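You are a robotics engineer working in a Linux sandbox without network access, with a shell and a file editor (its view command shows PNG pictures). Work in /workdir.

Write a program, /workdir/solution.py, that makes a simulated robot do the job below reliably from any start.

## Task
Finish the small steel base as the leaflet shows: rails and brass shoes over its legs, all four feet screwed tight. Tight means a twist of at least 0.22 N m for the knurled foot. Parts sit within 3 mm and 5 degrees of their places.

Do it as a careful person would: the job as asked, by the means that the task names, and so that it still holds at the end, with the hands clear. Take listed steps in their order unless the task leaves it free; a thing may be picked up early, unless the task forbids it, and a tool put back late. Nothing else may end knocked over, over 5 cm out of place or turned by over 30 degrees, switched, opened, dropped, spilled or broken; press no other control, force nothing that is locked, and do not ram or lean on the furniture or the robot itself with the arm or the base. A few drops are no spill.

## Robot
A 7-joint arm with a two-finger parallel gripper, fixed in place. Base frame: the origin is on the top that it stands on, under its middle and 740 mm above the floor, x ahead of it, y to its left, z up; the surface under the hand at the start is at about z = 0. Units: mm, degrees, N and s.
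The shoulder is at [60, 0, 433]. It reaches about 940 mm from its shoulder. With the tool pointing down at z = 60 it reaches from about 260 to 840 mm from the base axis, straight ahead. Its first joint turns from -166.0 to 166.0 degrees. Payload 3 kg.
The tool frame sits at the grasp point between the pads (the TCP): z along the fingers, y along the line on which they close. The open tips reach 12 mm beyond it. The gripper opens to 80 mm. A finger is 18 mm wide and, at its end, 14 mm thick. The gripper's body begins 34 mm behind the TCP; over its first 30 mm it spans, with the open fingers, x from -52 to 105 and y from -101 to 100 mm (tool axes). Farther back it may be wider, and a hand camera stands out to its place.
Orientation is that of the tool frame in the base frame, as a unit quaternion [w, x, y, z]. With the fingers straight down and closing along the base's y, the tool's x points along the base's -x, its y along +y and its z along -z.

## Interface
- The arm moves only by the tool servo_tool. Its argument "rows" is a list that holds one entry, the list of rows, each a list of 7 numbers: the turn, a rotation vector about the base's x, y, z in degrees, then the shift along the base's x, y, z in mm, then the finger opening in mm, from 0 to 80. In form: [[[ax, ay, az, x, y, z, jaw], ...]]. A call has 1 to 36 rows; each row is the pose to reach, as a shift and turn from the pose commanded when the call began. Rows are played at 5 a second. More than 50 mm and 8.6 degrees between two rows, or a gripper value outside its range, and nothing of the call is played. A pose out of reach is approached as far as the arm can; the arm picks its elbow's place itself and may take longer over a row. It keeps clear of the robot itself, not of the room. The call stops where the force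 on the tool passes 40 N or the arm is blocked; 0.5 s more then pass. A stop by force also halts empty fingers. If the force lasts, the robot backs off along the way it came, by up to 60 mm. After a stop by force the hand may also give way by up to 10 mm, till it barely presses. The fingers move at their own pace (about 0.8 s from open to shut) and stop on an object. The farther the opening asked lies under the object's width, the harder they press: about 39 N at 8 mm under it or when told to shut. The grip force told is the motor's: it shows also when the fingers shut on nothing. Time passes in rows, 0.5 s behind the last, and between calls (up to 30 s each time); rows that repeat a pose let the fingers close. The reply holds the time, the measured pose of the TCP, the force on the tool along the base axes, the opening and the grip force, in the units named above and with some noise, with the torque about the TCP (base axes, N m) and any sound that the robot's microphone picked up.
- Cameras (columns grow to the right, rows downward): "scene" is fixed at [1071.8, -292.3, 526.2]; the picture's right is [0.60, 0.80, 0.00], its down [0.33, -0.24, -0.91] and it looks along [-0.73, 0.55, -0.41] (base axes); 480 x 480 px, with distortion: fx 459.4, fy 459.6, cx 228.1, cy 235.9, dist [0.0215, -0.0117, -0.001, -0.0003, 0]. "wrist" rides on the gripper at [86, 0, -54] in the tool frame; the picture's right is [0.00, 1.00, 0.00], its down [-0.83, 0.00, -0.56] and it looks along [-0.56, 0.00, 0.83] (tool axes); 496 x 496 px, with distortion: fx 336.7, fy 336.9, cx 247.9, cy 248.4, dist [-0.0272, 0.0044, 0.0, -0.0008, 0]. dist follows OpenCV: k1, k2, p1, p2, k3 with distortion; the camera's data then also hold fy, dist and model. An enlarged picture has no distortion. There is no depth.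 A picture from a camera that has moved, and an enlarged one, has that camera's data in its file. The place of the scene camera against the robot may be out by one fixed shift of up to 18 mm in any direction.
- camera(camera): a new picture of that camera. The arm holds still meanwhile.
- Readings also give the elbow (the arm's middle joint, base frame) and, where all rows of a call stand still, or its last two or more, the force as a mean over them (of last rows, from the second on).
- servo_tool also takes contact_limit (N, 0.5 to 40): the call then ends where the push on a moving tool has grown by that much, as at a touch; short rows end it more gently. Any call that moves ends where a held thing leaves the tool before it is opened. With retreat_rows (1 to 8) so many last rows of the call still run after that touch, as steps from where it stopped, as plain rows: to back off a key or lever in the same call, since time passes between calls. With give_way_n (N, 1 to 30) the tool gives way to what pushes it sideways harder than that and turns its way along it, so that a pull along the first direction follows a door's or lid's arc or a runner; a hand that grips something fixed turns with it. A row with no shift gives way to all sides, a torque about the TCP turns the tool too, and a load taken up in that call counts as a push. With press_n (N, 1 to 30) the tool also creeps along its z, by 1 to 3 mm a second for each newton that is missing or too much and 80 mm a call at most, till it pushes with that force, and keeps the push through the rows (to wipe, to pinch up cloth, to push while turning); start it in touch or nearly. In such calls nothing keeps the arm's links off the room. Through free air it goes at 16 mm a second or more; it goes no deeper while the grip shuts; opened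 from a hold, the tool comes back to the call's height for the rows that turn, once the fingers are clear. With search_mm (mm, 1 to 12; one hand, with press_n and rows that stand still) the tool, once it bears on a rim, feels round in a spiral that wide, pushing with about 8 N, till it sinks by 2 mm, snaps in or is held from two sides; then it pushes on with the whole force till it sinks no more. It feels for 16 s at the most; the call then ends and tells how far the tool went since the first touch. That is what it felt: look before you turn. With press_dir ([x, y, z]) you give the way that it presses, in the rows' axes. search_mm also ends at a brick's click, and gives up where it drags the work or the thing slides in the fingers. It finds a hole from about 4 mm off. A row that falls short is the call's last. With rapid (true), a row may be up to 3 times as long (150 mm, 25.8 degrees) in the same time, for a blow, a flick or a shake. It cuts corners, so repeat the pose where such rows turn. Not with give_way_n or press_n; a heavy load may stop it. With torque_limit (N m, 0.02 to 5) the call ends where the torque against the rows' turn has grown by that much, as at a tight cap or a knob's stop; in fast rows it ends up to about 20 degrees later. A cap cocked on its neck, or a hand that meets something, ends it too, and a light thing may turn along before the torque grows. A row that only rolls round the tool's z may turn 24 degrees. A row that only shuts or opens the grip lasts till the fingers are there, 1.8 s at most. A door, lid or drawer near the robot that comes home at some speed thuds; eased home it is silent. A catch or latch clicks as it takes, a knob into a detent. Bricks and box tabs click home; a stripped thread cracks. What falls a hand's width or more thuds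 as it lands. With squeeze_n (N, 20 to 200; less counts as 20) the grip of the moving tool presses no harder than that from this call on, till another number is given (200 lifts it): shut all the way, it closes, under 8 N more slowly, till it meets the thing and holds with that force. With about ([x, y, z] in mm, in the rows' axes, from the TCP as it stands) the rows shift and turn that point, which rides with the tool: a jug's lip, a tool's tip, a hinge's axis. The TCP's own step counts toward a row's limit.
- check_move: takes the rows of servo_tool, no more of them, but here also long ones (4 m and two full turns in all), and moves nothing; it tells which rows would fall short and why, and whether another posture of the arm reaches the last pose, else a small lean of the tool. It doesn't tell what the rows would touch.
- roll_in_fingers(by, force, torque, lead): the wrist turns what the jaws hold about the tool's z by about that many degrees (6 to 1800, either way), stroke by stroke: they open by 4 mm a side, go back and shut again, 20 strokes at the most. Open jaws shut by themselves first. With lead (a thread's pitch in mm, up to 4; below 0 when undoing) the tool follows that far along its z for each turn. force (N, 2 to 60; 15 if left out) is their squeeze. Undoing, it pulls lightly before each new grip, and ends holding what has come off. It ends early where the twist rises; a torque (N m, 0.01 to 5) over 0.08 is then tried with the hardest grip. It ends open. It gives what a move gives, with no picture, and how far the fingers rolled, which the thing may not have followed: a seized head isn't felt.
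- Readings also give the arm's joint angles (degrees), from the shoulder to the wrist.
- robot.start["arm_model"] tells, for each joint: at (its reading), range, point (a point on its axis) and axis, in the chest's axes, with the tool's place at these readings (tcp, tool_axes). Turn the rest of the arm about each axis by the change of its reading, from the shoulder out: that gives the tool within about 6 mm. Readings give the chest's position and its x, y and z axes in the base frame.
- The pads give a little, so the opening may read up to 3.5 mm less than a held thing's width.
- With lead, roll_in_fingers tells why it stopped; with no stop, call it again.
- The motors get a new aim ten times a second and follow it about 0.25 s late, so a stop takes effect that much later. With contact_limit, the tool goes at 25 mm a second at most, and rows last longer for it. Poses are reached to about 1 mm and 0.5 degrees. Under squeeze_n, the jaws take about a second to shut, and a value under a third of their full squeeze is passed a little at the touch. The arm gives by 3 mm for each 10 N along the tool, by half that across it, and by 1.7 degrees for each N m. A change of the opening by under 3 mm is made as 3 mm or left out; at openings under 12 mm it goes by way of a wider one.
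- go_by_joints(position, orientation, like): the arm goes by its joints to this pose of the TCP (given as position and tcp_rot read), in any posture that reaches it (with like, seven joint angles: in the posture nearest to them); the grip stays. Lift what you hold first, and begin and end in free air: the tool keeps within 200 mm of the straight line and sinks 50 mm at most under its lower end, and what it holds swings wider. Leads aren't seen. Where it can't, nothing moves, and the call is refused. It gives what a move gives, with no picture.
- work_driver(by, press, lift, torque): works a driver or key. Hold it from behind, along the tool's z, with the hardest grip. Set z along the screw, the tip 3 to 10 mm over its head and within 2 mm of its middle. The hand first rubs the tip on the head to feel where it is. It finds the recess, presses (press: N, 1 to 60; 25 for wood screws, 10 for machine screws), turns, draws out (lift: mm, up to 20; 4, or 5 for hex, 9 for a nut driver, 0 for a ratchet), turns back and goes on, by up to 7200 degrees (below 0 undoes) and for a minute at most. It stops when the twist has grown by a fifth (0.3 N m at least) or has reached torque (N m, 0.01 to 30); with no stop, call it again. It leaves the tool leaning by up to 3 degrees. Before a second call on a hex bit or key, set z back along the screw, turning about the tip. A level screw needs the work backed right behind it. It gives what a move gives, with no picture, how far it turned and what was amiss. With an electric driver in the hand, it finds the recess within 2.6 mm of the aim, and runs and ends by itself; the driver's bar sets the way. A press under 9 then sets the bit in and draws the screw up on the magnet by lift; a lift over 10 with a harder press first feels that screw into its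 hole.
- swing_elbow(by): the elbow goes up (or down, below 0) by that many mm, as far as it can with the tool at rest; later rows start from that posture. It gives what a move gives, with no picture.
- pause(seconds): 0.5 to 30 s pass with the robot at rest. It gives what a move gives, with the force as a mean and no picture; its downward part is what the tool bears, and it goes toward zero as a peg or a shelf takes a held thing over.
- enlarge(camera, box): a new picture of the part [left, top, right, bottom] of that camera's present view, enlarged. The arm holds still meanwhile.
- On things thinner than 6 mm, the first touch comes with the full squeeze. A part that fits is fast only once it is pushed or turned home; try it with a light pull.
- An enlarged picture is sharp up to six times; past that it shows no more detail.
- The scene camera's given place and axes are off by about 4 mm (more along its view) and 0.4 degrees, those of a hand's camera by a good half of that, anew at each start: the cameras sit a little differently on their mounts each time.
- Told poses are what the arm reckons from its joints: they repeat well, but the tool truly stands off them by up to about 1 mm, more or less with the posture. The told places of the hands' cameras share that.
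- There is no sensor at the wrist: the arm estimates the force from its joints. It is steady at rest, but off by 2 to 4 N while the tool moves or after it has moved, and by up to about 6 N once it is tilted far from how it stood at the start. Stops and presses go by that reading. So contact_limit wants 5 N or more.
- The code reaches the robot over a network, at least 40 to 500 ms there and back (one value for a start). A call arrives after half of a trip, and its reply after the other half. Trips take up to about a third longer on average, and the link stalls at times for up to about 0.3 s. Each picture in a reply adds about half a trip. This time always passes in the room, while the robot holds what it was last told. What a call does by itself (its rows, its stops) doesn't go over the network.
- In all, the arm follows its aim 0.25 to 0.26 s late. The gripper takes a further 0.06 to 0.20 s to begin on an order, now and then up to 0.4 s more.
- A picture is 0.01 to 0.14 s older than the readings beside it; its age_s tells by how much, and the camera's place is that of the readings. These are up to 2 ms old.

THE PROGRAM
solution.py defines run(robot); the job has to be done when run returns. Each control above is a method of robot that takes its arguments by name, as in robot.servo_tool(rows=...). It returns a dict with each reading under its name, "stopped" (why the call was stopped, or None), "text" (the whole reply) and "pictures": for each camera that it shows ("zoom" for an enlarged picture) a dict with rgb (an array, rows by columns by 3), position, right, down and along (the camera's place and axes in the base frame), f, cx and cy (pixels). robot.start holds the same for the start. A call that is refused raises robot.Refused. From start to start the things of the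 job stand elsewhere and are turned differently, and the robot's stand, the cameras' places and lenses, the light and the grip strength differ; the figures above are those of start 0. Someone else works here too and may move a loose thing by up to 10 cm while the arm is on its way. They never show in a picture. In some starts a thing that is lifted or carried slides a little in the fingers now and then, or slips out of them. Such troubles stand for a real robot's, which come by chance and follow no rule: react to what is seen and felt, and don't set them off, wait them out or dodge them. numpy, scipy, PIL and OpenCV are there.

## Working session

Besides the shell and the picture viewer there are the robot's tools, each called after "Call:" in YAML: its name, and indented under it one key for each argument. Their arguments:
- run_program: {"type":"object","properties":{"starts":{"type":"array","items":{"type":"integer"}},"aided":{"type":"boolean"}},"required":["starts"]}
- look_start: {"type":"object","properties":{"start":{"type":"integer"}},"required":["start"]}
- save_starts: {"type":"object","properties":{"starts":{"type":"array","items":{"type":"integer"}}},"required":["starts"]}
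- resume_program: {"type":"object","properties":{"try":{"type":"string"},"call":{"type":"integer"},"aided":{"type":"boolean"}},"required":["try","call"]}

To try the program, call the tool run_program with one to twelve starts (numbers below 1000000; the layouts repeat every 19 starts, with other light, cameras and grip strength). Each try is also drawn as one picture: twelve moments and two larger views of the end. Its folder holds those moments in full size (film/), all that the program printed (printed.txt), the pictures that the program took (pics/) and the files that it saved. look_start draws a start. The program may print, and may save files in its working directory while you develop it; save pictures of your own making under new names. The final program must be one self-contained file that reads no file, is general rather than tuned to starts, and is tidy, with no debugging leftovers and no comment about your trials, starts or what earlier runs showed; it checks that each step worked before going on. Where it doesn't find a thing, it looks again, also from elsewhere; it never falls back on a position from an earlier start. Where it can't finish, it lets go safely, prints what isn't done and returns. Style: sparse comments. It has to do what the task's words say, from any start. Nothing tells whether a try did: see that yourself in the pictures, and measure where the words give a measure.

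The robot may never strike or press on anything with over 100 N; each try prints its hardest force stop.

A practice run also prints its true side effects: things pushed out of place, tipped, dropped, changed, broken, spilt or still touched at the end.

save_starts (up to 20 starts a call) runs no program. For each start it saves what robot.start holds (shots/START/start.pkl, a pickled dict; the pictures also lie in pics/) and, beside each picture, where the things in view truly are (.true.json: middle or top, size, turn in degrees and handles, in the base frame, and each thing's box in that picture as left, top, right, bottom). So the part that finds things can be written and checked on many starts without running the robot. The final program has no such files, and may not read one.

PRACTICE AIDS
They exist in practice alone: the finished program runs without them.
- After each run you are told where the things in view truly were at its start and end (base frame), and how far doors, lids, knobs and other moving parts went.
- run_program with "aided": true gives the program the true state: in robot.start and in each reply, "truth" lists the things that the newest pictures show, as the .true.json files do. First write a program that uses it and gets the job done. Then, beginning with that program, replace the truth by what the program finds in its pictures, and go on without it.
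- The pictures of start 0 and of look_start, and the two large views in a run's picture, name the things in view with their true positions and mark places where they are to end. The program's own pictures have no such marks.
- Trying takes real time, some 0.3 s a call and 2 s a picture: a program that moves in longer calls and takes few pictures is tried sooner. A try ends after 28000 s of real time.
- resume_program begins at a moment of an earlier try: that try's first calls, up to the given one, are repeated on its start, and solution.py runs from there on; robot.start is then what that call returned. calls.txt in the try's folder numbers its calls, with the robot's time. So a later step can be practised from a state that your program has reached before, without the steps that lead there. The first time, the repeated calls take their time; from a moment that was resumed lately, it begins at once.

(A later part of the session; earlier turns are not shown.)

```bash
cd /workdir/dev; cat p5_job.py
```

```text
# ---------------------------------------------------------------- the job

ENTRY = {LONG: 60.0, SHORT: 46.0, SHOE: 32.0, FOOT: 15.0}  # height over its slot at which a part meets the leg
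THREAD, LEAD, TORQUE = 6.0, 1.25, 0.45


class Job:
    def __init__(self, robot):
        self.robot, self.arm = robot, Arm(robot)
        self.eyes = Eyes(self.arm)
        self.room = Room(self.eyes)
        self.planner = Planner(self.arm, self.room)
        self.held, self.grip, self.tight = None, None, set()
        scene = View(robot.start["pictures"]["scene"])
        self.bench, self.front = scene.ground(100) * [1, 1, 0], scene.eye

    def go(self, pose, jaw=None, rest=4):
        """Through free air: directly where that is near and clear, else by way of a cruising height."""
        arm, solids = self.arm, self.room.solids(self.held)
        held = self.held and Part(self.held.kind, self.grip.inv()).skin(14)
        routes = [(arm.above(arm.goal, radius, z), arm.above(pose, radius, z))
                  for z in (CRUISE, CRUISE + 60) for radius in (330, 400, 500)]
        near = norm((pose.p - arm.goal.p)[:2]) < 260 and angle(pose.R, arm.goal.R) < (15 if self.held else 60)
        width = arm.opening if self.held else max(arm.opening, jaw or 0)
        need = min(self.planner.clearance([arm.goal, pose], width, solids, held) - 1.5, 14)
        best = None
        for marks in [()] * near + routes:
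            path = arm.arc(arm.goal, *marks, pose)
            room = min(self.planner.clearance(path, width, solids, held), min(map(arm.spare, path)) + 30)
            best = max(best or (room, marks), (room, marks), key=lambda b: b[0])
            if room >= need:
                break
        if best[0] < min(need, 3):
            raise Trouble("no free way for the hand was found")
        pace = 35.0 if self.held else 45.0
        for mark in best[1]:
            arm.cruise(arm.arc(arm.goal, mark, mm=pace), jaw)
        arm.play(arm.arc(arm.goal, pose, mm=pace) + [pose] * rest, jaw=jaw)
        if rest > 2:
            arm.trim()

    def overlook(self, point):
        v = self.arm.polar(Pose(point))
        point = self.arm.unpolar(np.r_[np.clip(v[0], 340, 680), np.clip(v[1], -115, 115), 0, 0, 0, 0, 0]).p
        self.go(self.eyes.post(point, bearing(point - self.arm.shoulder) + 180, 34, 780, 0), jaw=80)

    def survey(self, *kinds):
        """Looks over the table from one place after another till all parts of these kinds are known."""
        spots = [(0, -130), (-250, -90), (250, -90), (0, -340), (0, 30), (-330, -330), (330, -330)]
        for n, (x, y) in enumerate(spots):
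            self.overlook(self.room.base([x, y, 0]))
            self.room.scan(0.6 if n else 1.0)
            if not any(self.room.missing(kind) > 0 for kind in kinds):
                return

    def marks(self):
        """The legs whose tops show a round hole: its kind and its place in the base's frame."""
        return [(BORE, SLOTS[SHOE][i].p) if (SHOE, i) in self.room.filled else (RING, LEGS[i])
                for i in self.room.open_slots(FOOT)]

    def fix_base(self, pairs):
        """Takes the base's pose from points in its frame and where they were seen."""
        own, seen = (np.array(p) for p in zip(*pairs))
        R, a, b = self.room.base.R, own - own.mean(0), seen - seen.mean(0)
        if len(own) > 1:
            R = rz(np.degrees(np.arctan2(np.cross(a, b)[:, 2].sum(), (a * b)[:, :2].sum())))
        if np.abs(R.apply(a) - b)[:, :2].max() > 4:
            return False
        self.room.base = Pose(seen.mean(0) - R.apply(own.mean(0)), R)
        return True

    def find_base(self):
        room, before = self.room, self.room.base
        kind, z = BASE, 22
        rails = [SLOTS[k][i] for k, i in room.filled if k is LONG]
        if rails:
            edges = join(*((slot(LONG.edges[0]), LONG.edges[1]) for slot in rails))
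            kind, z = Kind("base", BASE.size, edges, yaws=before.yaw + np.arange(-45, 46, 3), least=0.3, apart=40), 94
        centre = self.bench if before is None else before.p
        for shift in ((0, 0), (-110, 0), (0, 150), (0, -150), (140, 0)):
            self.overlook(centre + rz(bearing(centre)).apply([*shift, 0]))
            view = self.eyes.wide()
            for pose in Plan(view, view.ground(z), 520, 2.0, STAND + view.fingers).peaks(kind)[:2]:
                backward = pose.axis(1) @ (self.front - pose.p) > 0 if before is None else pose.axis(0) @ before.axis(0) < 0
                room.base = Pose([*pose.p[:2], LEG_TOP], pose.R * rz(180 * backward))
                marks = [(k, p) for k, p in self.marks() if not hidden(view.eye, room.base(p)[None], view.fingers, 4)[0]]
                pairs = [(p, self.eyes.hole(k, room.base(p), 14)) for k, p in marks]
                pairs = [(p, found[0]) for p, found in pairs if found]
                if len(pairs) >= min(3, len(self.marks())) and (not pairs or self.fix_base(pairs)):
                    return
                room.base = before
        raise Trouble("the base wasn't found")

    def sight(self, kind, point, R, twice=True):
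        """Measures a hole with the hand turned by R: from two sides, so that errors of the camera's place cancel."""
        solids, camera = self.room.solids(self.held), self.eyes.expected(spin(R))
        held = self.held and Part(self.held.kind, self.grip.inv())
        rim, skin, options = point + circle(10, z=1.5, n=8)[0], held and held.skin(14), []
        for u, v in itertools.product((0, -0.3, 0.3, -0.55, 0.55), (-0.55, -0.35, -0.15, 0.05)):
            ray = camera.axes @ [u, v, 1] / norm([u, v, 1])
            for distance in (130, 160, 195, 240) if slant(-ray) < 56 else ():
                pose = Pose(point - ray * distance - camera.eye, R)
                near = fingers(self.arm.opening, pose) + (Part(held.kind, pose * held.pose).solids() if held else [])
                if (self.arm.spare(pose) > 5 and not hidden(pose.p + camera.eye, rim, near, 2).any()
                        and not hidden(pose.p + camera.eye, rim + UP * 2, solids, 0).any()
                        and self.planner.clearance([pose], self.arm.opening, solids, skin) > 15):
                    options.append((distance / 8 + slant(-ray) / 3 + 10 * abs(u), ray, pose))
                    break
        lines = []
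        while options and len(lines) < 1 + twice:
            option = min(options, key=lambda o: o[0] + sum(2 * max(28 - np.degrees(norm(o[1] - r)), 0) for _, r in lines))
            options = [o for o in options if norm(o[1] - option[1]) > 0.25]
            self.go(option[2])
            found = self.eyes.hole(kind, point, 8) or (None if lines else self.eyes.hole(kind, point, 30))
            if found:
                point = found[0]
                lines.append((found[1].eye, (point - found[1].eye) / norm(point - found[1].eye)))
        if not lines:
            raise Trouble("the leg's top wasn't found")
        across = [np.eye(3) - np.outer(ray, ray) for _, ray in lines]
        return np.linalg.solve(sum(across) + 0.001 * np.eye(3), sum(a @ eye for a, (eye, _) in zip(across, lines)) + 0.001 * point)

    def check_grip(self):
        """Looks at how the part lies in the fingers now."""
        part, arm = self.held, self.arm
        if arm.opening < 20:
            raise Trouble(f"the {part.kind.name} isn't in the fingers")
        kind, held = part.kind, self.grip.inv()
        view = self.eyes.wide() if kind in RAILS else self.eyes.zoom((arm.at * held)([0, 0, -17]), 36)
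        slack = (3, 3, 3, 3, 3, 0) if kind is FOOT else (3, 1.5, 3, 1.5, 3, 1)
        fits = [fit(view, kind.outline, arm.at * held, slack, (2.5, 1.2, 0.7, 0.45))]
        for pitch in (0, -5, 5, -11, 11, -19, 19, -30, 30, -42, 42):
            if best_of(fits)[0] > (0.86 if pitch in (0, -5, 5) else 0.7):
                break
            pose = arm.at * spin(ry(pitch)) * held
            if kind in RAILS:
                pose = fit(view, kind.outline, pose, (0, *slack[1:]), (5, 2.5, 1))[1]
            slid = [pose + (pose.axis(0) if kind in RAILS else view.axes[:, 1]) * s for s in np.arange(-14, 14.1, 1.0)]
            slid.sort(key=lambda p: -support(view, kind.outline, p, give=0.7).mean())
            fits += [fit(view, kind.outline, p, slack, (2, 1.2, 0.7, 0.45)) for p in slid[:3]]
        share, pose = best_of(fits)
        note('grip', round(fits[0][0], 2), round(share, 2), len(fits), (arm.at.inv() * pose).p - held.p, round(slant((arm.at * held).R.inv().apply(pose.axis(2))), 1))  # DBG
        if share < 0.6:
            raise Trouble(f"the {kind.name} wasn't made out in the fingers")
        part.pose, self.grip = pose, pose.inv() * arm.at

    def pick(self, grasp):
        arm, room, part = self.arm, self.room, grasp.part
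        note('PICK', part.kind.name, part.middle.round(0), round(part.lean), 'grip', grasp.grip.p.round(0), 'tilt', round(slant(-(part.pose * grasp.grip).axis(2))), 'jaw', grasp.jaw, 'lifts', len(grasp.lifts))  # DBG
        planned = part.pose * grasp.grip
        way = self.planner.approach(planned)
        self.go(arm.above(way[0]), jaw=grasp.jaw, rest=0)
        if not arm.can_follow(arm.arc(arm.goal, way[0]) + straight(*way, *(m * planned for m in grasp.lifts))):
            note('refused')  # DBG
            self.planner.refused.append(planned)
            return False
        self.go(way[0], jaw=grasp.jaw)
        view = self.eyes.wide()
        for other in room.loose:
            skin = other.skin(12)
            if other is not part and gap(planned(finger_skin(grasp.jaw)), other.solids()) < 12 and view.shows(skin).mean() > 0.3:
                room.locate(other, view)
        if not room.locate(part, view):
            room.loose.remove(part)
            again = part.kind not in RAILS and room.identify(part.kind, part.pose)
            if not again:
                raise Trouble(f"the {part.kind.name} isn't where it was")
            room.loose.append(again)
            return False
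        pose = min((p for _, p, _, _ in self.planner.holds(part)), key=lambda p: norm(p.p - planned.p) + angle(p.R, planned.R))
        way = self.planner.approach(pose)
        if self.planner.clearance(way[1:], grasp.jaw, room.solids(part)) < 3.8:
            note('no room')  # DBG
            return False
        if arm.feel(*way[1:], limit=7) and norm(arm.at.p - pose.p) > 2.5 and arm.feel(pose, limit=6):
            if norm(arm.at.p - pose.p) > 3:
                self.planner.refused.append(planned)
                arm.move(way[1], way[0], mm=15)
                raise Trouble(f"the fingers met something on the way to the {part.kind.name}")
        arm.grip(0)
        note('shut', arm.opening)  # DBG
        if not part.kind.size[1] - 6 < arm.opening < grasp.width + 2.5:
            arm.grip(grasp.jaw)
            arm.move(way[1], way[0], mm=15)
            raise Trouble(f"the fingers missed the {part.kind.name}")
        self.held, self.grip = part, part.pose.inv() * arm.at
        arm.move(*(m * pose for m in grasp.lifts), mm=18, deg=4, rest=2)
        if grasp.width < part.kind.size[1] + 1:
            self.check_grip()
        return True

    def let_go(self):
        self.arm.grip(round(self.arm.opening + 12))
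        self.held = None
        self.arm.move(self.arm.goal + UP * 85, mm=18, rest=3)

    def set_down(self, lean, **wishes):
        part = self.held
        pose = self.planner.berth(part, self.grip, lean, **wishes) or self.planner.berth(part, self.grip, lean, handy=False)
        if pose is None:
            raise Trouble(f"there is no room to put the {part.kind.name} down")
        note('SET DOWN', lean, pose.p.round(0))  # DBG
        self.go(pose + UP * 60, rest=2)
        self.arm.move(pose + UP * 18, mm=15)
        self.arm.feel(pose + UP * -2, limit=5)
        if self.arm.at.p[2] > pose.p[2] + 8:
            self.arm.feel(pose + UP * -2, limit=6)
        part.pose = self.arm.at * self.grip.inv()
        if lean == TIPPING:
            part.pose = part.kind.lying(part.middle, bearing(part.pose.axis(2)), *part.kind.rests[1])
        self.let_go()

    def sink(self, seat):
        """Lowers the held part to this pose, and circles a little where it catches. Tells whether it got there."""
        arm, goal = self.arm, seat * self.grip + UP * -1.0
        for attempt in range(5):
            arm.feel(goal, limit=6 if attempt < 3 else 9)
            height = arm.at.p[2] - goal.p[2] - 1
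            note('sink', round(height, 1), (arm.at.p - goal.p)[:2])  # DBG
            if height < 1.5:
                return True
            if attempt in (1, 3):
                centre = goal + UP * (height - 0.5)
                arm.play([centre + rz(1200 * s).apply([2.8 * np.sin(np.pi * s), 0, 0]) for s in np.linspace(0, 1, 34)],
                         may_stop=True)
        return False

    def install(self):
        part, kind, arm, room = self.held, self.held.kind, self.arm, self.room
        loose = THREAD if kind is FOOT else 0.0
        for _ in range(3):
            found = self.planner.seat(kind, self.grip, kind.size[1] + 10)
            if not found:
                raise Trouble(f"the {kind.name} can't be fitted as it lies in the fingers")
            i, turn = found[1]
            slot = SLOTS[kind][i] * spin(rz(turn))
            R = (room.base * slot * self.grip).R
            if kind in RAILS:
                ends = [slot([s * (kind.size[0] / 2 - 28), 0, 0]) * [1, 1, 0] for s in np.array([1, -1]) * np.sign(self.grip.axis(0)[0])]
                first = self.sight(RING, room.base(ends[0]), R)
                pairs = [(ends[0], first), (ends[1], self.sight(RING, room.base(ends[1]) - room.base(ends[0]) + first, R, False))]
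            else:
                mark, own = (RING, LEGS[i]) if kind is SHOE else (BORE, SLOTS[SHOE][i].p)
                pairs = [(own, self.sight(mark, room.base(own), R))]
            note('SLOT', i, turn, [(seen - room.base(own)).round(1) for own, seen in pairs])  # DBG
            moved = norm(pairs[0][1] - room.base(pairs[0][0]))
            if not self.fix_base(pairs):
                raise Trouble("the legs aren't where they were")
            if moved > 5 and kind is SHOE:
                mark, own = max(self.marks(), key=lambda m: -abs(norm(m[1] - LEGS[i]) - SPAN_Y))
                self.fix_base(pairs + [(own, self.sight(mark, room.base(own), R, False))])
                self.fix_base(pairs)
            seat = room.base * slot
            self.go((seat + UP * (ENTRY[kind] + 22)) * self.grip)
            self.check_grip()
            if kind is FOOT:
                seat = Pose(seat.p, Rot.align_vectors([UP], [part.pose.axis(2)])[0] * part.pose.R)
            arm.move((seat + UP * (ENTRY[kind] + 4)) * self.grip, mm=5, deg=1.5, rest=2)
            note('over', (seat.inv() * arm.at * self.grip.inv()).p, round(wrap((arm.at * self.grip.inv()).yaw - seat.yaw), 2))  # DBG
            entered = seat + UP * (ENTRY[kind] - 10 if kind in RAILS else loose)
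            if self.sink(entered):
                self.check_grip()
                high = max(part.pose([s * kind.size[0] / 2, 0, 0])[2] for s in (-1, 1)) - entered.p[2]
                note('entered', round(high, 1), round(part.lean, 1))  # DBG
                if high < 5.5 and (kind not in RAILS or self.sink(seat)):
                    self.let_go()
                    room.loose.remove(part)
                    if not self.seated(kind, i):
                        raise Trouble(f"the {kind.name} wasn't seen in its place")
                    return
            arm.move(arm.goal + UP * (seat.p[2] + ENTRY[kind] + 25 - (arm.at * self.grip.inv()).p[2]), mm=5, rest=2)
            self.check_grip()
        raise Trouble(f"the {kind.name} didn't go onto its leg")

    def height(self, kind, i):
        """Looks from where the hand is at how far over its slot a part sits. None where it isn't seen there."""
        slot = self.room.slot(kind, i)
        view = self.eyes.zoom(Part(kind, slot).skin(30), 14)
        solids = [s for s in self.room.solids() if s.middle[2] + s.extent[2] > slot.p[2] + 1]
        solids += [Solid(15, 15, (-60, 0), self.room.base * Pose(leg)) for leg in LEGS if kind in RAILS]
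        share, pose = best_of(fit(view, kind.outline, slot + UP * z, (1, 1, 3, 0.3, 0.3, 1.5), (2.5, 1.2, 0.6), solids, 0.6)
                              for z in ((0, 2, 4, 6, 8, 11) if kind is FOOT else (0,)))
        note('height', kind.name, i, round(share, 2), pose.p - slot.p)  # DBG
        return pose.p[2] - slot.p[2] if share > 0.55 and norm((pose.p - slot.p)[:2]) < 3 else None

    def seated(self, kind, i):
        height = self.height(kind, i)
        if height is not None and height < (THREAD + 7 if kind is FOOT else 3):
            self.room.filled.add((kind, i))
        return (kind, i) in self.room.filled

    def over_slot(self, kind, i, roll=0):
        slot = self.room.slot(kind, i)
        yaw = bearing(slot.p - self.arm.shoulder) + roll
        return Pose(slot.p + UP * (170 if kind in RAILS else 55), tool(yaw))

    def screw(self, i):
        """Turns a foot that stands in its leg till it is down and tight."""
        arm, room, firm = self.arm, self.room, False
        for attempt in range(9):
            self.go(self.over_slot(FOOT, i), jaw=52)
            height = self.height(FOOT, i)
            if height is None:
                room.filled.discard((FOOT, i))
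                raise Trouble("the foot wasn't seen in its leg")
            if firm and height < 1.6:
                self.tight.add(i)
                return
            grasp = Pose(room.slot(FOOT, i).p + UP * (height - 5), arm.goal.R)
            arm.move(grasp + UP * 25, mm=15)
            if arm.feel(grasp, limit=7) and arm.at.p[2] > grasp.p[2] + 3 and arm.feel(grasp, limit=7):
                raise Trouble("the fingers met something on the way to the foot")
            if firm:
                self.roll(by=-540, lead=-LEAD)
                arm.grip(52)
            firm = self.roll(by=1800, lead=LEAD, torque=TORQUE) and self.roll(by=90, lead=LEAD, torque=TORQUE)
            arm.move(arm.goal + UP * 45, mm=15, jaw=52)
        raise Trouble("a foot didn't get tight")

    def roll(self, **how):
        """Tells whether the twist rose to the torque asked for."""
        reply = self.robot.roll_in_fingers(force=15, **how)
        stopped = self.arm.read(reply)
        self.arm.goal, self.arm.jaw = self.arm.at, 52
        note('roll', reply.get('fingers rolled'), stopped, reply.get('sound'), self.arm.at.p)  # DBG
        return "rose to the torque" in (stopped or "")

    def make_way(self, kind):
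        """No part of the kind can be taken and fitted as it lies: moves one of them, or what is in its way."""
        planner, parts = self.planner, sorted(self.room.parts(kind), key=lambda p: norm(p.middle - self.arm.shoulder))

        def shift(part, lean, **wishes):
            found = planner.grasp(part, False, suits=lambda grip: planner.berth(part, grip, lean, **wishes))
            if found and self.pick(found[1]):
                self.set_down(lean, **wishes)
                self.survey(kind)
            return found

        def rest(part):
            return min((tilt for tilt, _ in part.kind.rests), key=lambda tilt: abs(tilt - part.lean))

        for part in parts:
            if rest(part) == 180 and (shift(part, TIPPING) or shift(part, 180, handy=False, away_from=part)):
                return
            if rest(part) < 180 and shift(part, rest(part)):
                return
        for part in parts if kind in RAILS else ():
            found = planner.drag(part)
            if found:
                self.drag(part, *found)
                return self.survey(kind)
        for part in parts:
            for other in planner.blockers(part):
                if shift(other, rest(other), away_from=part, handy=False):
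                    return
        planner.refused.clear()
        raise Trouble(f"no way was found to take the {kind.name}")

    def drag(self, part, pose, shift):
        arm = self.arm
        note('DRAG', part.middle.round(0), 'tilt', round(slant(-pose.axis(2))), 'spare', round(arm.spare(pose)), shift.round(0))  # DBG
        self.go(pose + UP * 50, jaw=50)
        before = part.pose
        if not self.room.locate(part, self.eyes.wide()):
            raise Trouble(f"the {part.kind.name} isn't where it was")
        pose = pose + (part.pose.p - before.p)
        arm.move(pose + UP * 12, mm=12)
        for _ in range(3):
            if not arm.feel(pose + UP * -2.5, limit=6) or arm.at.p[2] < pose.p[2] + 2.5:
                break
        else:
            raise Trouble(f"the fingers met something on the way to the {part.kind.name}")
        pressed = Pose([*pose.p[:2], arm.at.p[2] - 2.5], pose.R)
        note('pressed', arm.at.p - pose.p)  # DBG
        arm.move(pressed, pressed + shift, mm=6, rest=1)
        arm.move(arm.goal + UP * 70, mm=18)
        part.pose = part.pose + shift

    def advance(self, kind):
        """One step towards having all parts of the kind in place."""
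        if self.room.missing(kind) > 0:
            self.survey(kind)
        if not self.room.parts(kind):
            raise Trouble(f"no loose {kind.name} was found")
        grasps = [g for g in map(self.planner.grasp, self.room.parts(kind)) if g]
        if not grasps:
            self.make_way(kind)
        elif self.pick(min(grasps, key=lambda g: g[0])[1]):
            self.install()

    def empty_hand(self):
        """Puts down what is still held, and raises the hand clear."""
        arm = self.arm
        arm.play([arm.goal] * 2, may_stop=True)
        if self.held and arm.opening < 20:
            self.room.loose.remove(self.held)
            self.held = None
        arm.move(arm.goal + UP * np.clip(250 - arm.goal.p[2], 0, 80 if arm.spare(arm.goal + UP * 80) > 0 else 25), mm=8, may_stop=True)
        if self.held:
            self.held.pose = arm.at * self.grip.inv()
            held = self.grip.inv()
            leans = [tilt for tilt, _ in self.held.kind.rests]
            self.set_down(min(leans, key=lambda lean: abs(lean - slant(tool(0).apply(held.axis(2))))), handy=False)

    def recover(self, kind):
        """After trouble: empties the hand and takes stock of the base, its slots and the loose parts."""
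        self.empty_hand()
        self.find_base()
        self.survey()
        if self.room.missing(kind) > 0:
            for i in self.room.open_slots(kind):
                self.go(self.over_slot(kind, i), jaw=80)
                self.seated(kind, i)

    def work(self):
        room = self.room
        self.find_base()
        room.fixed += [Solid(*ranges, room.base) for ranges in BEHIND]
        rings = room.base(LEGS)
        self.eyes.calibrate(min(rings, key=lambda r: abs(norm((r - self.arm.shoulder)[:2]) - 500)), self.go)
        self.find_base()
        self.survey(*SLOTS)
        note('FOUND', [(p.kind.name[:5], *p.middle.round().astype(int).tolist(), round(p.lean)) for p in room.loose])  # DBG
        for kind in SLOTS:
            troubled = False
            for _ in range(12 + 3 * len(SLOTS[kind])):
                standing = [i for k, i in room.filled if k is FOOT and i not in self.tight]
                if not standing and not room.open_slots(kind):
                    break
                try:
                    if troubled:
                        self.recover(kind)
                    troubled = False
                    if standing:
                        self.screw(standing[0])
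                    elif room.open_slots(kind):
                        self.advance(kind)
                except (Trouble, self.robot.Refused) as trouble:
                    print(f"{trouble}; looking again")
                    troubled = True
            if room.open_slots(kind):
                return

    def finish(self):
        try:
            self.empty_hand()
            self.go(self.arm.above(self.arm.goal, height=380), jaw=80, rest=1)
        except (Trouble, self.robot.Refused) as trouble:
            print(f"while clearing the hand: {trouble}")
        left = [f"{len(self.room.open_slots(kind))} x {kind.name} not fitted" for kind in SLOTS if self.room.open_slots(kind)]
        left += [f"{4 - len(self.tight)} x foot not screwed tight"] * (len(self.tight) < 4)
        print("Not done: " + ", ".join(left) if left else "The base is finished.")


def run(robot):
    job = Job(robot)
    try:
        job.work()
    except (Trouble, robot.Refused) as trouble:
        print(trouble)
    finally:
        job.finish()
```

```bash
cd /workdir/dev; cat p3_room.py p4_plan.py
```

```text
# ---------------------------------------------------------------- what is where

STAND = [Solid((-190, 150), (-125, 217), (60, 100)), Solid(125, 125, (0, 60), is_round=True),
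         Solid((-187, -133), (143, 197), (100, 1200), is_round=True), Solid((-100, 135), 85, (100, 520))]
BEHIND = [((-520, -80), (150, 400), (-140, 130)), (1500, (370, 500), (-140, 1000))]  # kept free for the leaflet and the wall
SLOTS = {LONG: [Pose([0, s * SPAN_Y / 2, -46]) for s in (-1, 1)],
         SHORT: [Pose([s * SPAN_X / 2, 0, -32], rz(90)) for s in (-1, 1)],
         SHOE: [Pose(leg + 2.6 * UP) for leg in LEGS],
         FOOT: [Pose(leg + 22.6 * UP) for leg in LEGS]}


class Part:
    def __init__(self, kind, pose):
        self.kind, self.pose = kind, pose

    @property
    def middle(self):
        return self.pose(self.kind.middle)

    @property
    def lean(self):
        return slant(self.pose.axis(2))

    def solids(self):
        length, width, height = self.kind.size
        if self.kind is FOOT:
            return [Solid(r, r, z, self.pose, True) for r, z in ((18, (-14, 0)), (8.5, (-20, -14)), (4, (-35, -20)))]
        if self.kind is BASE:
            return [Solid(length / 2, width / 2, (-height, 23 - height), self.pose)] + [
                Solid(r, r, z, self.pose * Pose(leg)) for leg in LEGS for r, z in ((19, (-68, -60)), (12, (-height, 0)))]
        return [Solid(length / 2, width / 2, (-height, 0), self.pose)]

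    def skin(self, step=9.0):
        return np.vstack([s.skin(step) for s in self.solids()])

    def overlaps(self, solids):
        return gap(np.vstack([self.skin(), self.middle]), solids) < -4


class Room:
    """The base (its pose lies amid the tops of its legs), the filled slots, the loose parts and the bare table."""
    CELL, CORNER = 5.0, np.array([-550.0, -900.0])

    def __init__(self, eyes):
        self.eyes, self.base, self.rack, self.fixed = eyes, None, None, list(STAND)
        self.filled, self.loose, self.table = set(), [], np.zeros((361, 361), bool)

    def open_slots(self, kind):
        return [i for i in range(len(SLOTS[kind])) if (kind, i) not in self.filled]

    def slot(self, kind, i):
        return self.base * SLOTS[kind][i]

    def parts(self, kind):
        return [p for p in self.loose if p.kind is kind]

    def missing(self, kind):
        return len(self.open_slots(kind)) - len(self.parts(kind))

    def solids(self, *without):
        parts = [Part(kind, pose) for kind, pose in ((BASE, self.base), (RACK, self.rack)) if pose]
        parts += [Part(kind, self.slot(kind, i)) for kind, i in self.filled]
        return self.fixed + [s for p in parts + self.loose if p not in without for s in p.solids()]

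    def cells(self, points):
        return np.clip(np.rint((points[..., :2] - self.CORNER) / self.CELL), 0, len(self.table) - 1).astype(np.int32)

    def elbow_room(self, solids=()):
        """A function that tells how far points lie from anything but bare table."""
        bare = cv2.morphologyEx(self.table.astype(np.uint8), cv2.MORPH_CLOSE, np.ones((5, 5), np.uint8))
        for solid in solids:
            cv2.fillConvexPoly(bare, cv2.convexHull(self.cells(solid.skin(1e4 if not solid.is_round else 8))), 0)
        distance = cv2.distanceTransform(bare, cv2.DIST_L2, 5) * self.CELL
        return lambda points: distance.T[tuple(np.moveaxis(self.cells(points), -1, 0))]

    def locate(self, part, view):
        """Refits a part that lies about where it was. Tells whether it is there."""
        kind, solids, upward = part.kind, self.solids(part), np.abs(part.pose.R.inv().apply(UP))
        plan = Plan(view, part.middle, kind.size[0] / 2 + 45, 0.8, solids + view.fingers)
        flat = kind is not FOOT and upward.max() > 0.9999
        slack = (*(3 - 2.2 * upward), *(3 * upward if flat else (3, 3, 3 * (kind is not FOOT))))
        share, pose = best_of(fit(view, kind.outline, start, slack, (2.5, 1.2, 0.6), solids, 0.6)
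                              for start in (part.pose, plan.align(kind, part.pose, 9)[1]))
        note('locate', part.kind.name, round(share, 2), (pose.p - part.pose.p).round(1))  # DBG
        if share > 0.62:
            part.pose = pose
        return share > 0.62

    def identify(self, kind, pose, *without):
        """Takes a closer look at what may be a part, and finds how it lies. Gives the part or None."""
        solids, middle, fits = self.solids(*without), pose(kind.middle), []
        view = self.eyes.zoom(Part(kind, pose).skin(1e4), 30)
        plan, ray = Plan(view, middle, kind.size[0] / 2 + 40, 1.0, solids + view.fingers), middle - view.eye
        for tilt, height in kind.rests:
            at = view.eye + ray * (height - view.eye[2]) / ray[2]
            yaws = (pose.yaw + np.arange(-3, 4) if kind in RAILS else range(0, 360, 15) if 0 < tilt < 180 else
                    range(0, 90, 10) if kind is SHOE else [0])
            aligned = sorted((plan.align(kind, kind.lying(at, yaw, tilt, height), 16) for yaw in yaws), key=lambda a: -a[0])
            for _, start in aligned[:3 if 0 < tilt < 180 else 1]:
                upward = np.abs(start.R.inv().apply(UP))
                slack = (*(3 - 2.2 * upward), *((4, 4, 0) if kind is FOOT else 4 * upward))
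                share, found = fit(view, kind.outline, start, slack, (2.5, 1.2, 0.7), solids, 0.7)
                if kind in RAILS and share < 0.65:
                    share, found = fit(view, kind.outline, start, (10, 8, 15, 6, 8, 3), (8, 4, 2, 1.2), solids, 0.7)
                    share -= 0.1
                seen = len(visible(view, kind.outline, found, solids)[0]) / len(kind.outline(found.inv()(view.eye))[0])
                fits.append((share - 0.08 * (tilt > 0) - max(0.6 - seen, 0), Part(kind, found)))
        share, part = best_of(fits)
        note('identify', kind.name, np.round([f[0] for f in fits], 2), part.middle.round(0), round(part.lean))  # DBG
        return part if share > 0.62 else None

    def scan(self, ease=1.0):
        """From high up: drops the parts that are gone and adds those that are new."""
        view = self.eyes.wide()
        centre = view.ground(0)
        near = Plan(view, centre, 330, 3, self.solids() + view.fingers)
        table = np.median(tones(near.rgb)[near.seen], axis=0)

        def peaks(kind, solids, ease=1.0):
            return Plan(view, centre + UP * kind.size[2], 520, kind.step, solids + view.fingers).peaks(kind, table, ease)

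        if self.rack is None:
            self.rack = next(iter(peaks(RACK, self.solids(*self.loose))), None)
        for kind in filter(self.open_slots, SLOTS):
            found = peaks(kind, self.solids(*self.loose), ease)
            for part in self.parts(kind):
                skin = part.skin(30)
                in_sight = view.shows(skin, 10) & ~hidden(view.eye, skin, self.solids(*self.loose) + view.fingers)
                stays = part.lean < 15 and any(
                    norm((p.p - part.pose.p)[:2]) < 4 and (kind is FOOT or abs(wrap(p.yaw - part.pose.yaw, 90)) < 8)
                    for p in found)
                if not stays and in_sight.mean() > 0.6:
                    again = self.identify(kind, part.pose, part)
                    self.loose.remove(part)
                    self.loose += [again] if again else []
            tries = 2 + 2 * self.missing(kind)
            for pose in found:
                guess = Part(kind, pose)
                known = [s for p in self.loose if p.kind is kind or p.kind not in RAILS for s in p.solids()]
                if tries and self.missing(kind) > 0 and not guess.overlaps(known + STAND):
                    tries -= 1
                    part = self.identify(kind, pose)
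                    if part and not part.overlaps(known):
                        self.loose.append(part)
        whole = Plan(view, [*(self.CORNER + 900), 0], 900, self.CELL, view.fingers)
        light, red, blue = np.moveaxis(tones(whole.rgb) - table, -1, 0)
        wood = (np.abs(red) < 0.07) & (np.abs(blue + 0.03) < 0.1) & (light > -1.1) & (light < 0.4)
        self.table |= whole.seen & (wood | whole.shade(self.solids()))


# ---------------------------------------------------------------- planning

TIPPING = 108


def cheapest(options, judge, enough=12):
    """options are (cost, ...); judge refuses one, or gives a further cost and its result. Gives both for the best."""
    best = None
    for cost, *option in sorted(options, key=lambda o: o[0]):
        if best and (cost >= best[0] - 1 or not enough):
            break
        verdict = judge(*option)
        enough -= bool(verdict)
        if verdict and (not best or cost + verdict[0] < best[0]):
            best = cost + verdict[0], verdict[1]
    return best


def depth(tilt):
    """How far the fingertips reach below the grasp point."""
    return 12 * np.cos(np.radians(tilt)) + 9.5 * abs(np.sin(np.radians(tilt)))


class Grasp:
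    """grip is the tool's pose in the part's frame; lifts are the moves, in the room's frame, that free the part."""

    def __init__(self, part, grip, width, jaw, lifts):
        self.part, self.grip, self.width, self.jaw, self.lifts = part, grip, width, jaw, lifts


class Planner:
    def __init__(self, arm, room):
        self.arm, self.room, self.refused = arm, room, []

    def approach(self, pose):
        """The way in to a grasp: from where it is last looked at, down, and then along the fingers."""
        near = pose + pose.axis(2) * -38
        look = Pose([*near.p[:2], pose.p[2] + 62], pose.R)
        return [self.arm.unfold(look), self.arm.unfold(near, FOLDED + 3), pose]

    def clearance(self, poses, jaw, solids, held=None, own=()):
        """The least room that the hand, and the points held in it, have along the poses."""
        least = 30.0
        for pose in poses:
            body = self.arm.body(pose)
            least = min(least, body[:, 2].min(), gap(body, [*solids, *own], least),
                        gap(pose(finger_skin(round(jaw))), solids, least) + 3.5)
            if held is not None:
                least = min(least, gap(pose(held), solids, least) + 3.5)
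            if least < 0:
                break
        return least

    def strain(self, poses, jaw, solids, own=()):
        """A cost for poses that are near the end of the reach or near other things; None where they can't be."""
        spare = min(map(self.arm.spare, poses))
        room = self.clearance(poses, jaw, solids, own=own) if spare > 0 else 0
        return max(25 - spare, 0) / 2 + 2 * max(11 - room, 0) if room > 4.5 else None

    def holds(self, part):
        """Ways to take the part: cost, tool pose, width between the pads, and whether it can be fitted so."""
        kind, pose = part.kind, part.pose
        if kind in RAILS:
            end = kind.size[0] / 2 - 28
            for turn, hole, tilt in itertools.product((0, 180), range(32, int(2 * end - 25), 6), (10, 0, 20, -10, 30, 40)):
                grasp = pose * spin(rz(turn)) * Pose([end - hole, 0, depth(tilt) - 12.2], tool(180, tilt))
                cost = abs(tilt - 10) / 3 + abs(hole - 68) / 8 + max(abs(end - hole) - 60, 0) / 4
                yield cost, grasp, 44, 44 <= hole <= 80 and tilt >= 0
            return
        standing = abs(part.lean - 90) > 45
        first = pose.yaw if standing else bearing(pose.axis(2))
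        for yaw, tilt in itertools.product(range(0, 360, 15 if standing else 90), (0, 12, -12, 24, -24, 35, 45, 55)):
            endwise = not standing and yaw % 180 > 0
            corner = np.radians(abs(wrap(yaw, 90))) if kind is SHOE else 0
            point = pose([0, 0, -kind.size[2] / 2]) if endwise else part.middle
            point[2] = max(part.middle[2] + (9.3 if kind is SHOE and standing else 3 * (part.lean < 45)), depth(tilt) + 2.2)
            grasp = Pose(point, tool(first + yaw, tilt))
            askew = slant(-grasp.R.inv().apply(pose.axis(2)))
            width = kind.size[2] + 2 if endwise else kind.size[1] * (np.cos(corner) + np.sin(corner))
            cost = abs(tilt) / 6 + askew / 4 + 8 * endwise + 14 * corner
            yield cost, grasp, int(width + 0.5), askew < 57 and not corner

    def seat(self, kind, grip, jaw):
        """The best open slot for a part held so. Gives the cost, and the slot's number and the part's turn in it."""
        solids = self.room.solids(*self.room.loose)
        turns = range(0, 360, 180 if kind in RAILS else 90 if kind is SHOE else 30)

        def judge(i, turn):
            pose = self.room.slot(kind, i) * spin(rz(turn)) * grip
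            cost = self.strain([pose, pose + UP * 45, pose + UP * 100], jaw, solids)
            return cost is not None and (cost, (i, turn))

        return cheapest([(abs(self.arm.polar(self.room.slot(kind, i) * spin(rz(turn)) * grip)[3] - 20) / 50, i, turn)
                           for i in self.room.open_slots(kind) for turn in turns], judge)

    def lifts(self, part, pose, width, solids):
        """How to get the part up and away; from under the robot's plate it has to go sideways first."""
        skin, bare = part.skin(), self.room.elbow_room()
        held, need = pose.inv()(skin), min(gap(skin, solids) + 2.5, 9)
        options = [(abs(rise - 90) / 100, [Pose(self.arm.unfold(pose + UP * z).p - pose.p) for z in (25, rise)])
                   for rise in (90, 160, 40)]
        options += [(2 + back / 40, [Pose(UP * 6), *(Pose(p.p - pose.p) for p in (aside, self.arm.unfold(aside + UP * 70)))])
                    for back in (25, 50) for aside in [pose + UP * 6 + pose.axis(2) * -back] if slant(-pose.axis(2)) > 20]
        if gap(skin, STAND, 70) < 70:
            pitches = (0, 15, 25, 35) if part.kind in RAILS else (0,)
            for pitch, yaw, shift, rise in itertools.product(pitches, range(0, 360, 45), (20, 40, 60, 85, 110), (70, 140)):
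                out = rz(part.pose.yaw + yaw).apply([1, 0, 0])
                if (not pitch or yaw % 180 == 0) and out @ (part.middle - self.arm.shoulder) > 0:
                    heel = Pose(part.middle - out * part.kind.size[0] / 2)
                    free = heel * Pose(out * shift + UP * 10, Rot.from_rotvec(np.cross(out, UP) * pitch, degrees=True)) * heel.inv()
                    options.append((3 + shift / 15 + pitch / 12 + rise / 200, [Pose(UP * 8), free, free + UP * rise]))

        def judge(moves):
            marks = [pose] + [m * pose for m in moves]
            path = straight(*marks, mm=22)
            if min(map(self.arm.spare, marks)) < 0 or self.clearance(path, width, solids, held) < min(need, 4.5):
                return None
            low = np.vstack([p(held) for p in path])
            low = low[(low[:, 2] < 110) & (np.min([s.distance(low * [1, 1, 0]) for s in part.solids()], axis=0) > 22)]
            if len(moves) > 2 and bare(low).min(initial=99) < 10:
                return None
            onward = self.arm.arc(marks[-1], self.arm.above(marks[-1], 400 if part.kind is LONG else 330))
            room = self.clearance(path[len(path) // 3:] + onward, width, solids, held)
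            return room > min(need, 4.5) and (max(min(need + 4, 13) - room, 0) / 2, moves)

        return cheapest(options, judge)

    def grasp(self, part, to_fit=True, without=(), suits=None):
        """The best grasp of a part, one that it can be fitted with if so asked. Gives the cost and the grasp."""
        solids, own = self.room.solids(part, *without), part.solids()

        def judge(pose, width, play):
            if any(norm(pose.p - p.p) < 12 and angle(pose.R, p.R) < 8 for p in self.refused):
                return None
            way = self.approach(pose)
            cost = self.strain(way[::-1], width + play, solids, own)
            if cost is None:
                return None
            grip, first = part.pose.inv() * pose, way[0]
            if self.clearance(self.arm.arc(self.arm.above(first), first), width + play, solids) < 4.5:
                return None
            seat = self.seat(part.kind, grip, width + 10) if to_fit else (0,)
            lifts = seat and self.lifts(part, pose, width, solids)
            if lifts and (suits is None or suits(grip)):
                return cost + seat[0] + lifts[0], Grasp(part, grip, width, width + play, lifts[1])
            return None

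        options = [(cost + abs(self.arm.polar(pose)[3] - 20) / 50 + extra, pose, width, play)
                   for cost, pose, width, fits in self.holds(part) if fits or not to_fit
                   for extra, play in ((0, 14), (2, 9), (6, 5))]
        return cheapest(options, judge)

    def berth(self, part, grip, lean, away_from=None, handy=True):
        """A tool pose that sets the held part down on bare table at that lean; if handy, ready to be fitted."""
        held, solids = grip.inv(), self.room.solids(part)
        tilt = min(range(-58, 59), key=lambda t: abs(slant(tool(0, t).apply(held.axis(2))) - lean) + abs(t) / 500)
        if abs(slant(tool(0, tilt).apply(held.axis(2))) - lean) > 5:
            return None
        room, need = self.room.elbow_room(solids), 14 if part.kind in RAILS else 42
        ticks = np.arange(-400, 401, 25)
        spots = part.middle * [1, 1, 0] + np.array([[x, y, 0] for x in ticks for y in ticks])
        spots = spots[np.abs(np.linalg.norm((spots - self.arm.shoulder)[:, :2], axis=1) - 530) < 200]
        if away_from:
            spots = spots[np.min([s.distance(spots) for s in away_from.solids()], axis=0) > 130]
        options, now = [], (part.pose * grip).R
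        for yaw in range(0, 360, 15 if part.kind in RAILS else 45):
            there = Part(part.kind, spin(tool(yaw, tilt)) * held)
            skin = there.skin(20)
            origin = -np.r_[there.middle[:2], skin[:, 2].min()]
            least = room(spots[:, None] + skin + origin).min(1)
            options += [(norm(spot - part.middle) + angle(tool(yaw, tilt), now) / 2 + 2 * max(need + 30 - free, 0),
                         Pose(spot + origin, tool(yaw, tilt))) for spot, free in zip(spots, least) if free > need]
        checks = 25
        for _, pose in sorted(options, key=lambda o: o[0]):
            if self.strain([pose, pose + UP * 60, pose + UP * 130], part.kind.size[1] + 14, solids) == 0:
                there = Part(part.kind, pose * held)
                if lean == TIPPING:
                    there.pose = part.kind.lying(there.middle, bearing(there.pose.axis(2)), *part.kind.rests[1])
                if not handy or self.grasp(there, without=[part]):
                    return pose
                checks -= 1
                if not checks:
                    break
        return None

    def drag(self, part, without=()):
        """For a rail that can't be gripped: where to press on it with the fingertips, and the shift to slide it by."""
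        solids, skin = self.room.solids(part, *without), part.skin(15)
        bare, need = self.room.elbow_room(), min(gap(skin, solids) - 1, 10)
        out = part.pose.axis(1) * np.sign(part.pose.axis(1) @ (part.middle - self.arm.shoulder))
        presses = []
        for along, tilt in itertools.product((0, 20, -20, 45, -45, 70, -70), (0, 8, 13, 17, 21, 26)):
            edge = 12 * np.sin(np.radians(tilt)) - 9 * np.cos(np.radians(tilt)) if tilt else 0
            point = part.pose([along, 0, 0]) - out * (edge + min(tilt, 14)) + UP * depth(tilt)
            for yaw in (180, 0) if not tilt else (180,):
                pose = Pose(point, tool(bearing(out) + yaw, tilt))
                if self.arm.spare(pose) > 0:
                    presses.append((abs(along) + tilt / 2 + max(15 - self.arm.spare(pose), 0), pose))
        presses = [pose for _, pose in sorted(presses, key=lambda p: p[0])
                   if self.strain([pose, pose + UP * 50], 50, solids) is not None][:8]
        fallback = None
        for length, turn in itertools.product((30, 50, 70, 90, 115, 140), (0, 35, -35, 65, -65, 180)):
            shift = rz(turn).apply(-out) * length
            swept = np.vstack([skin + shift * t for t in (0.2, 0.4, 0.6, 0.8, 1.0, 1.15)])
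            if gap(swept, solids) < need or bare(skin + shift).min() < min(bare(skin).min(), 15):
                continue
            pose = next((p for p in presses if self.strain([p + UP * 50, p, p + shift / 2, p + shift, p + shift + UP * 70],
                                                           50, solids) is not None), None)
            if pose:
                after = self.grasp(Part(part.kind, part.pose + shift * 0.8), without=[part, *without])
                if after and after[0] < 12:
                    return pose, shift
                fallback = (pose, shift) if after or turn == 0 else fallback
        return fallback

    def blockers(self, part):
        """The loose parts that have to go before this one can be got at."""
        def free(without):
            return self.grasp(part, False, without) or (part.kind in RAILS and self.drag(part, without))

        gaps = {p: gap(part.skin(), p.solids(), 160) for p in self.room.loose if p is not part}
        near = sorted((p for p in gaps if gaps[p] < 160), key=lambda p: -gaps[p])
        if not free(near):
            return []
        for other in list(near):
            if free([p for p in near if p is not other]):
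                near.remove(other)
        return near[::-1]
```

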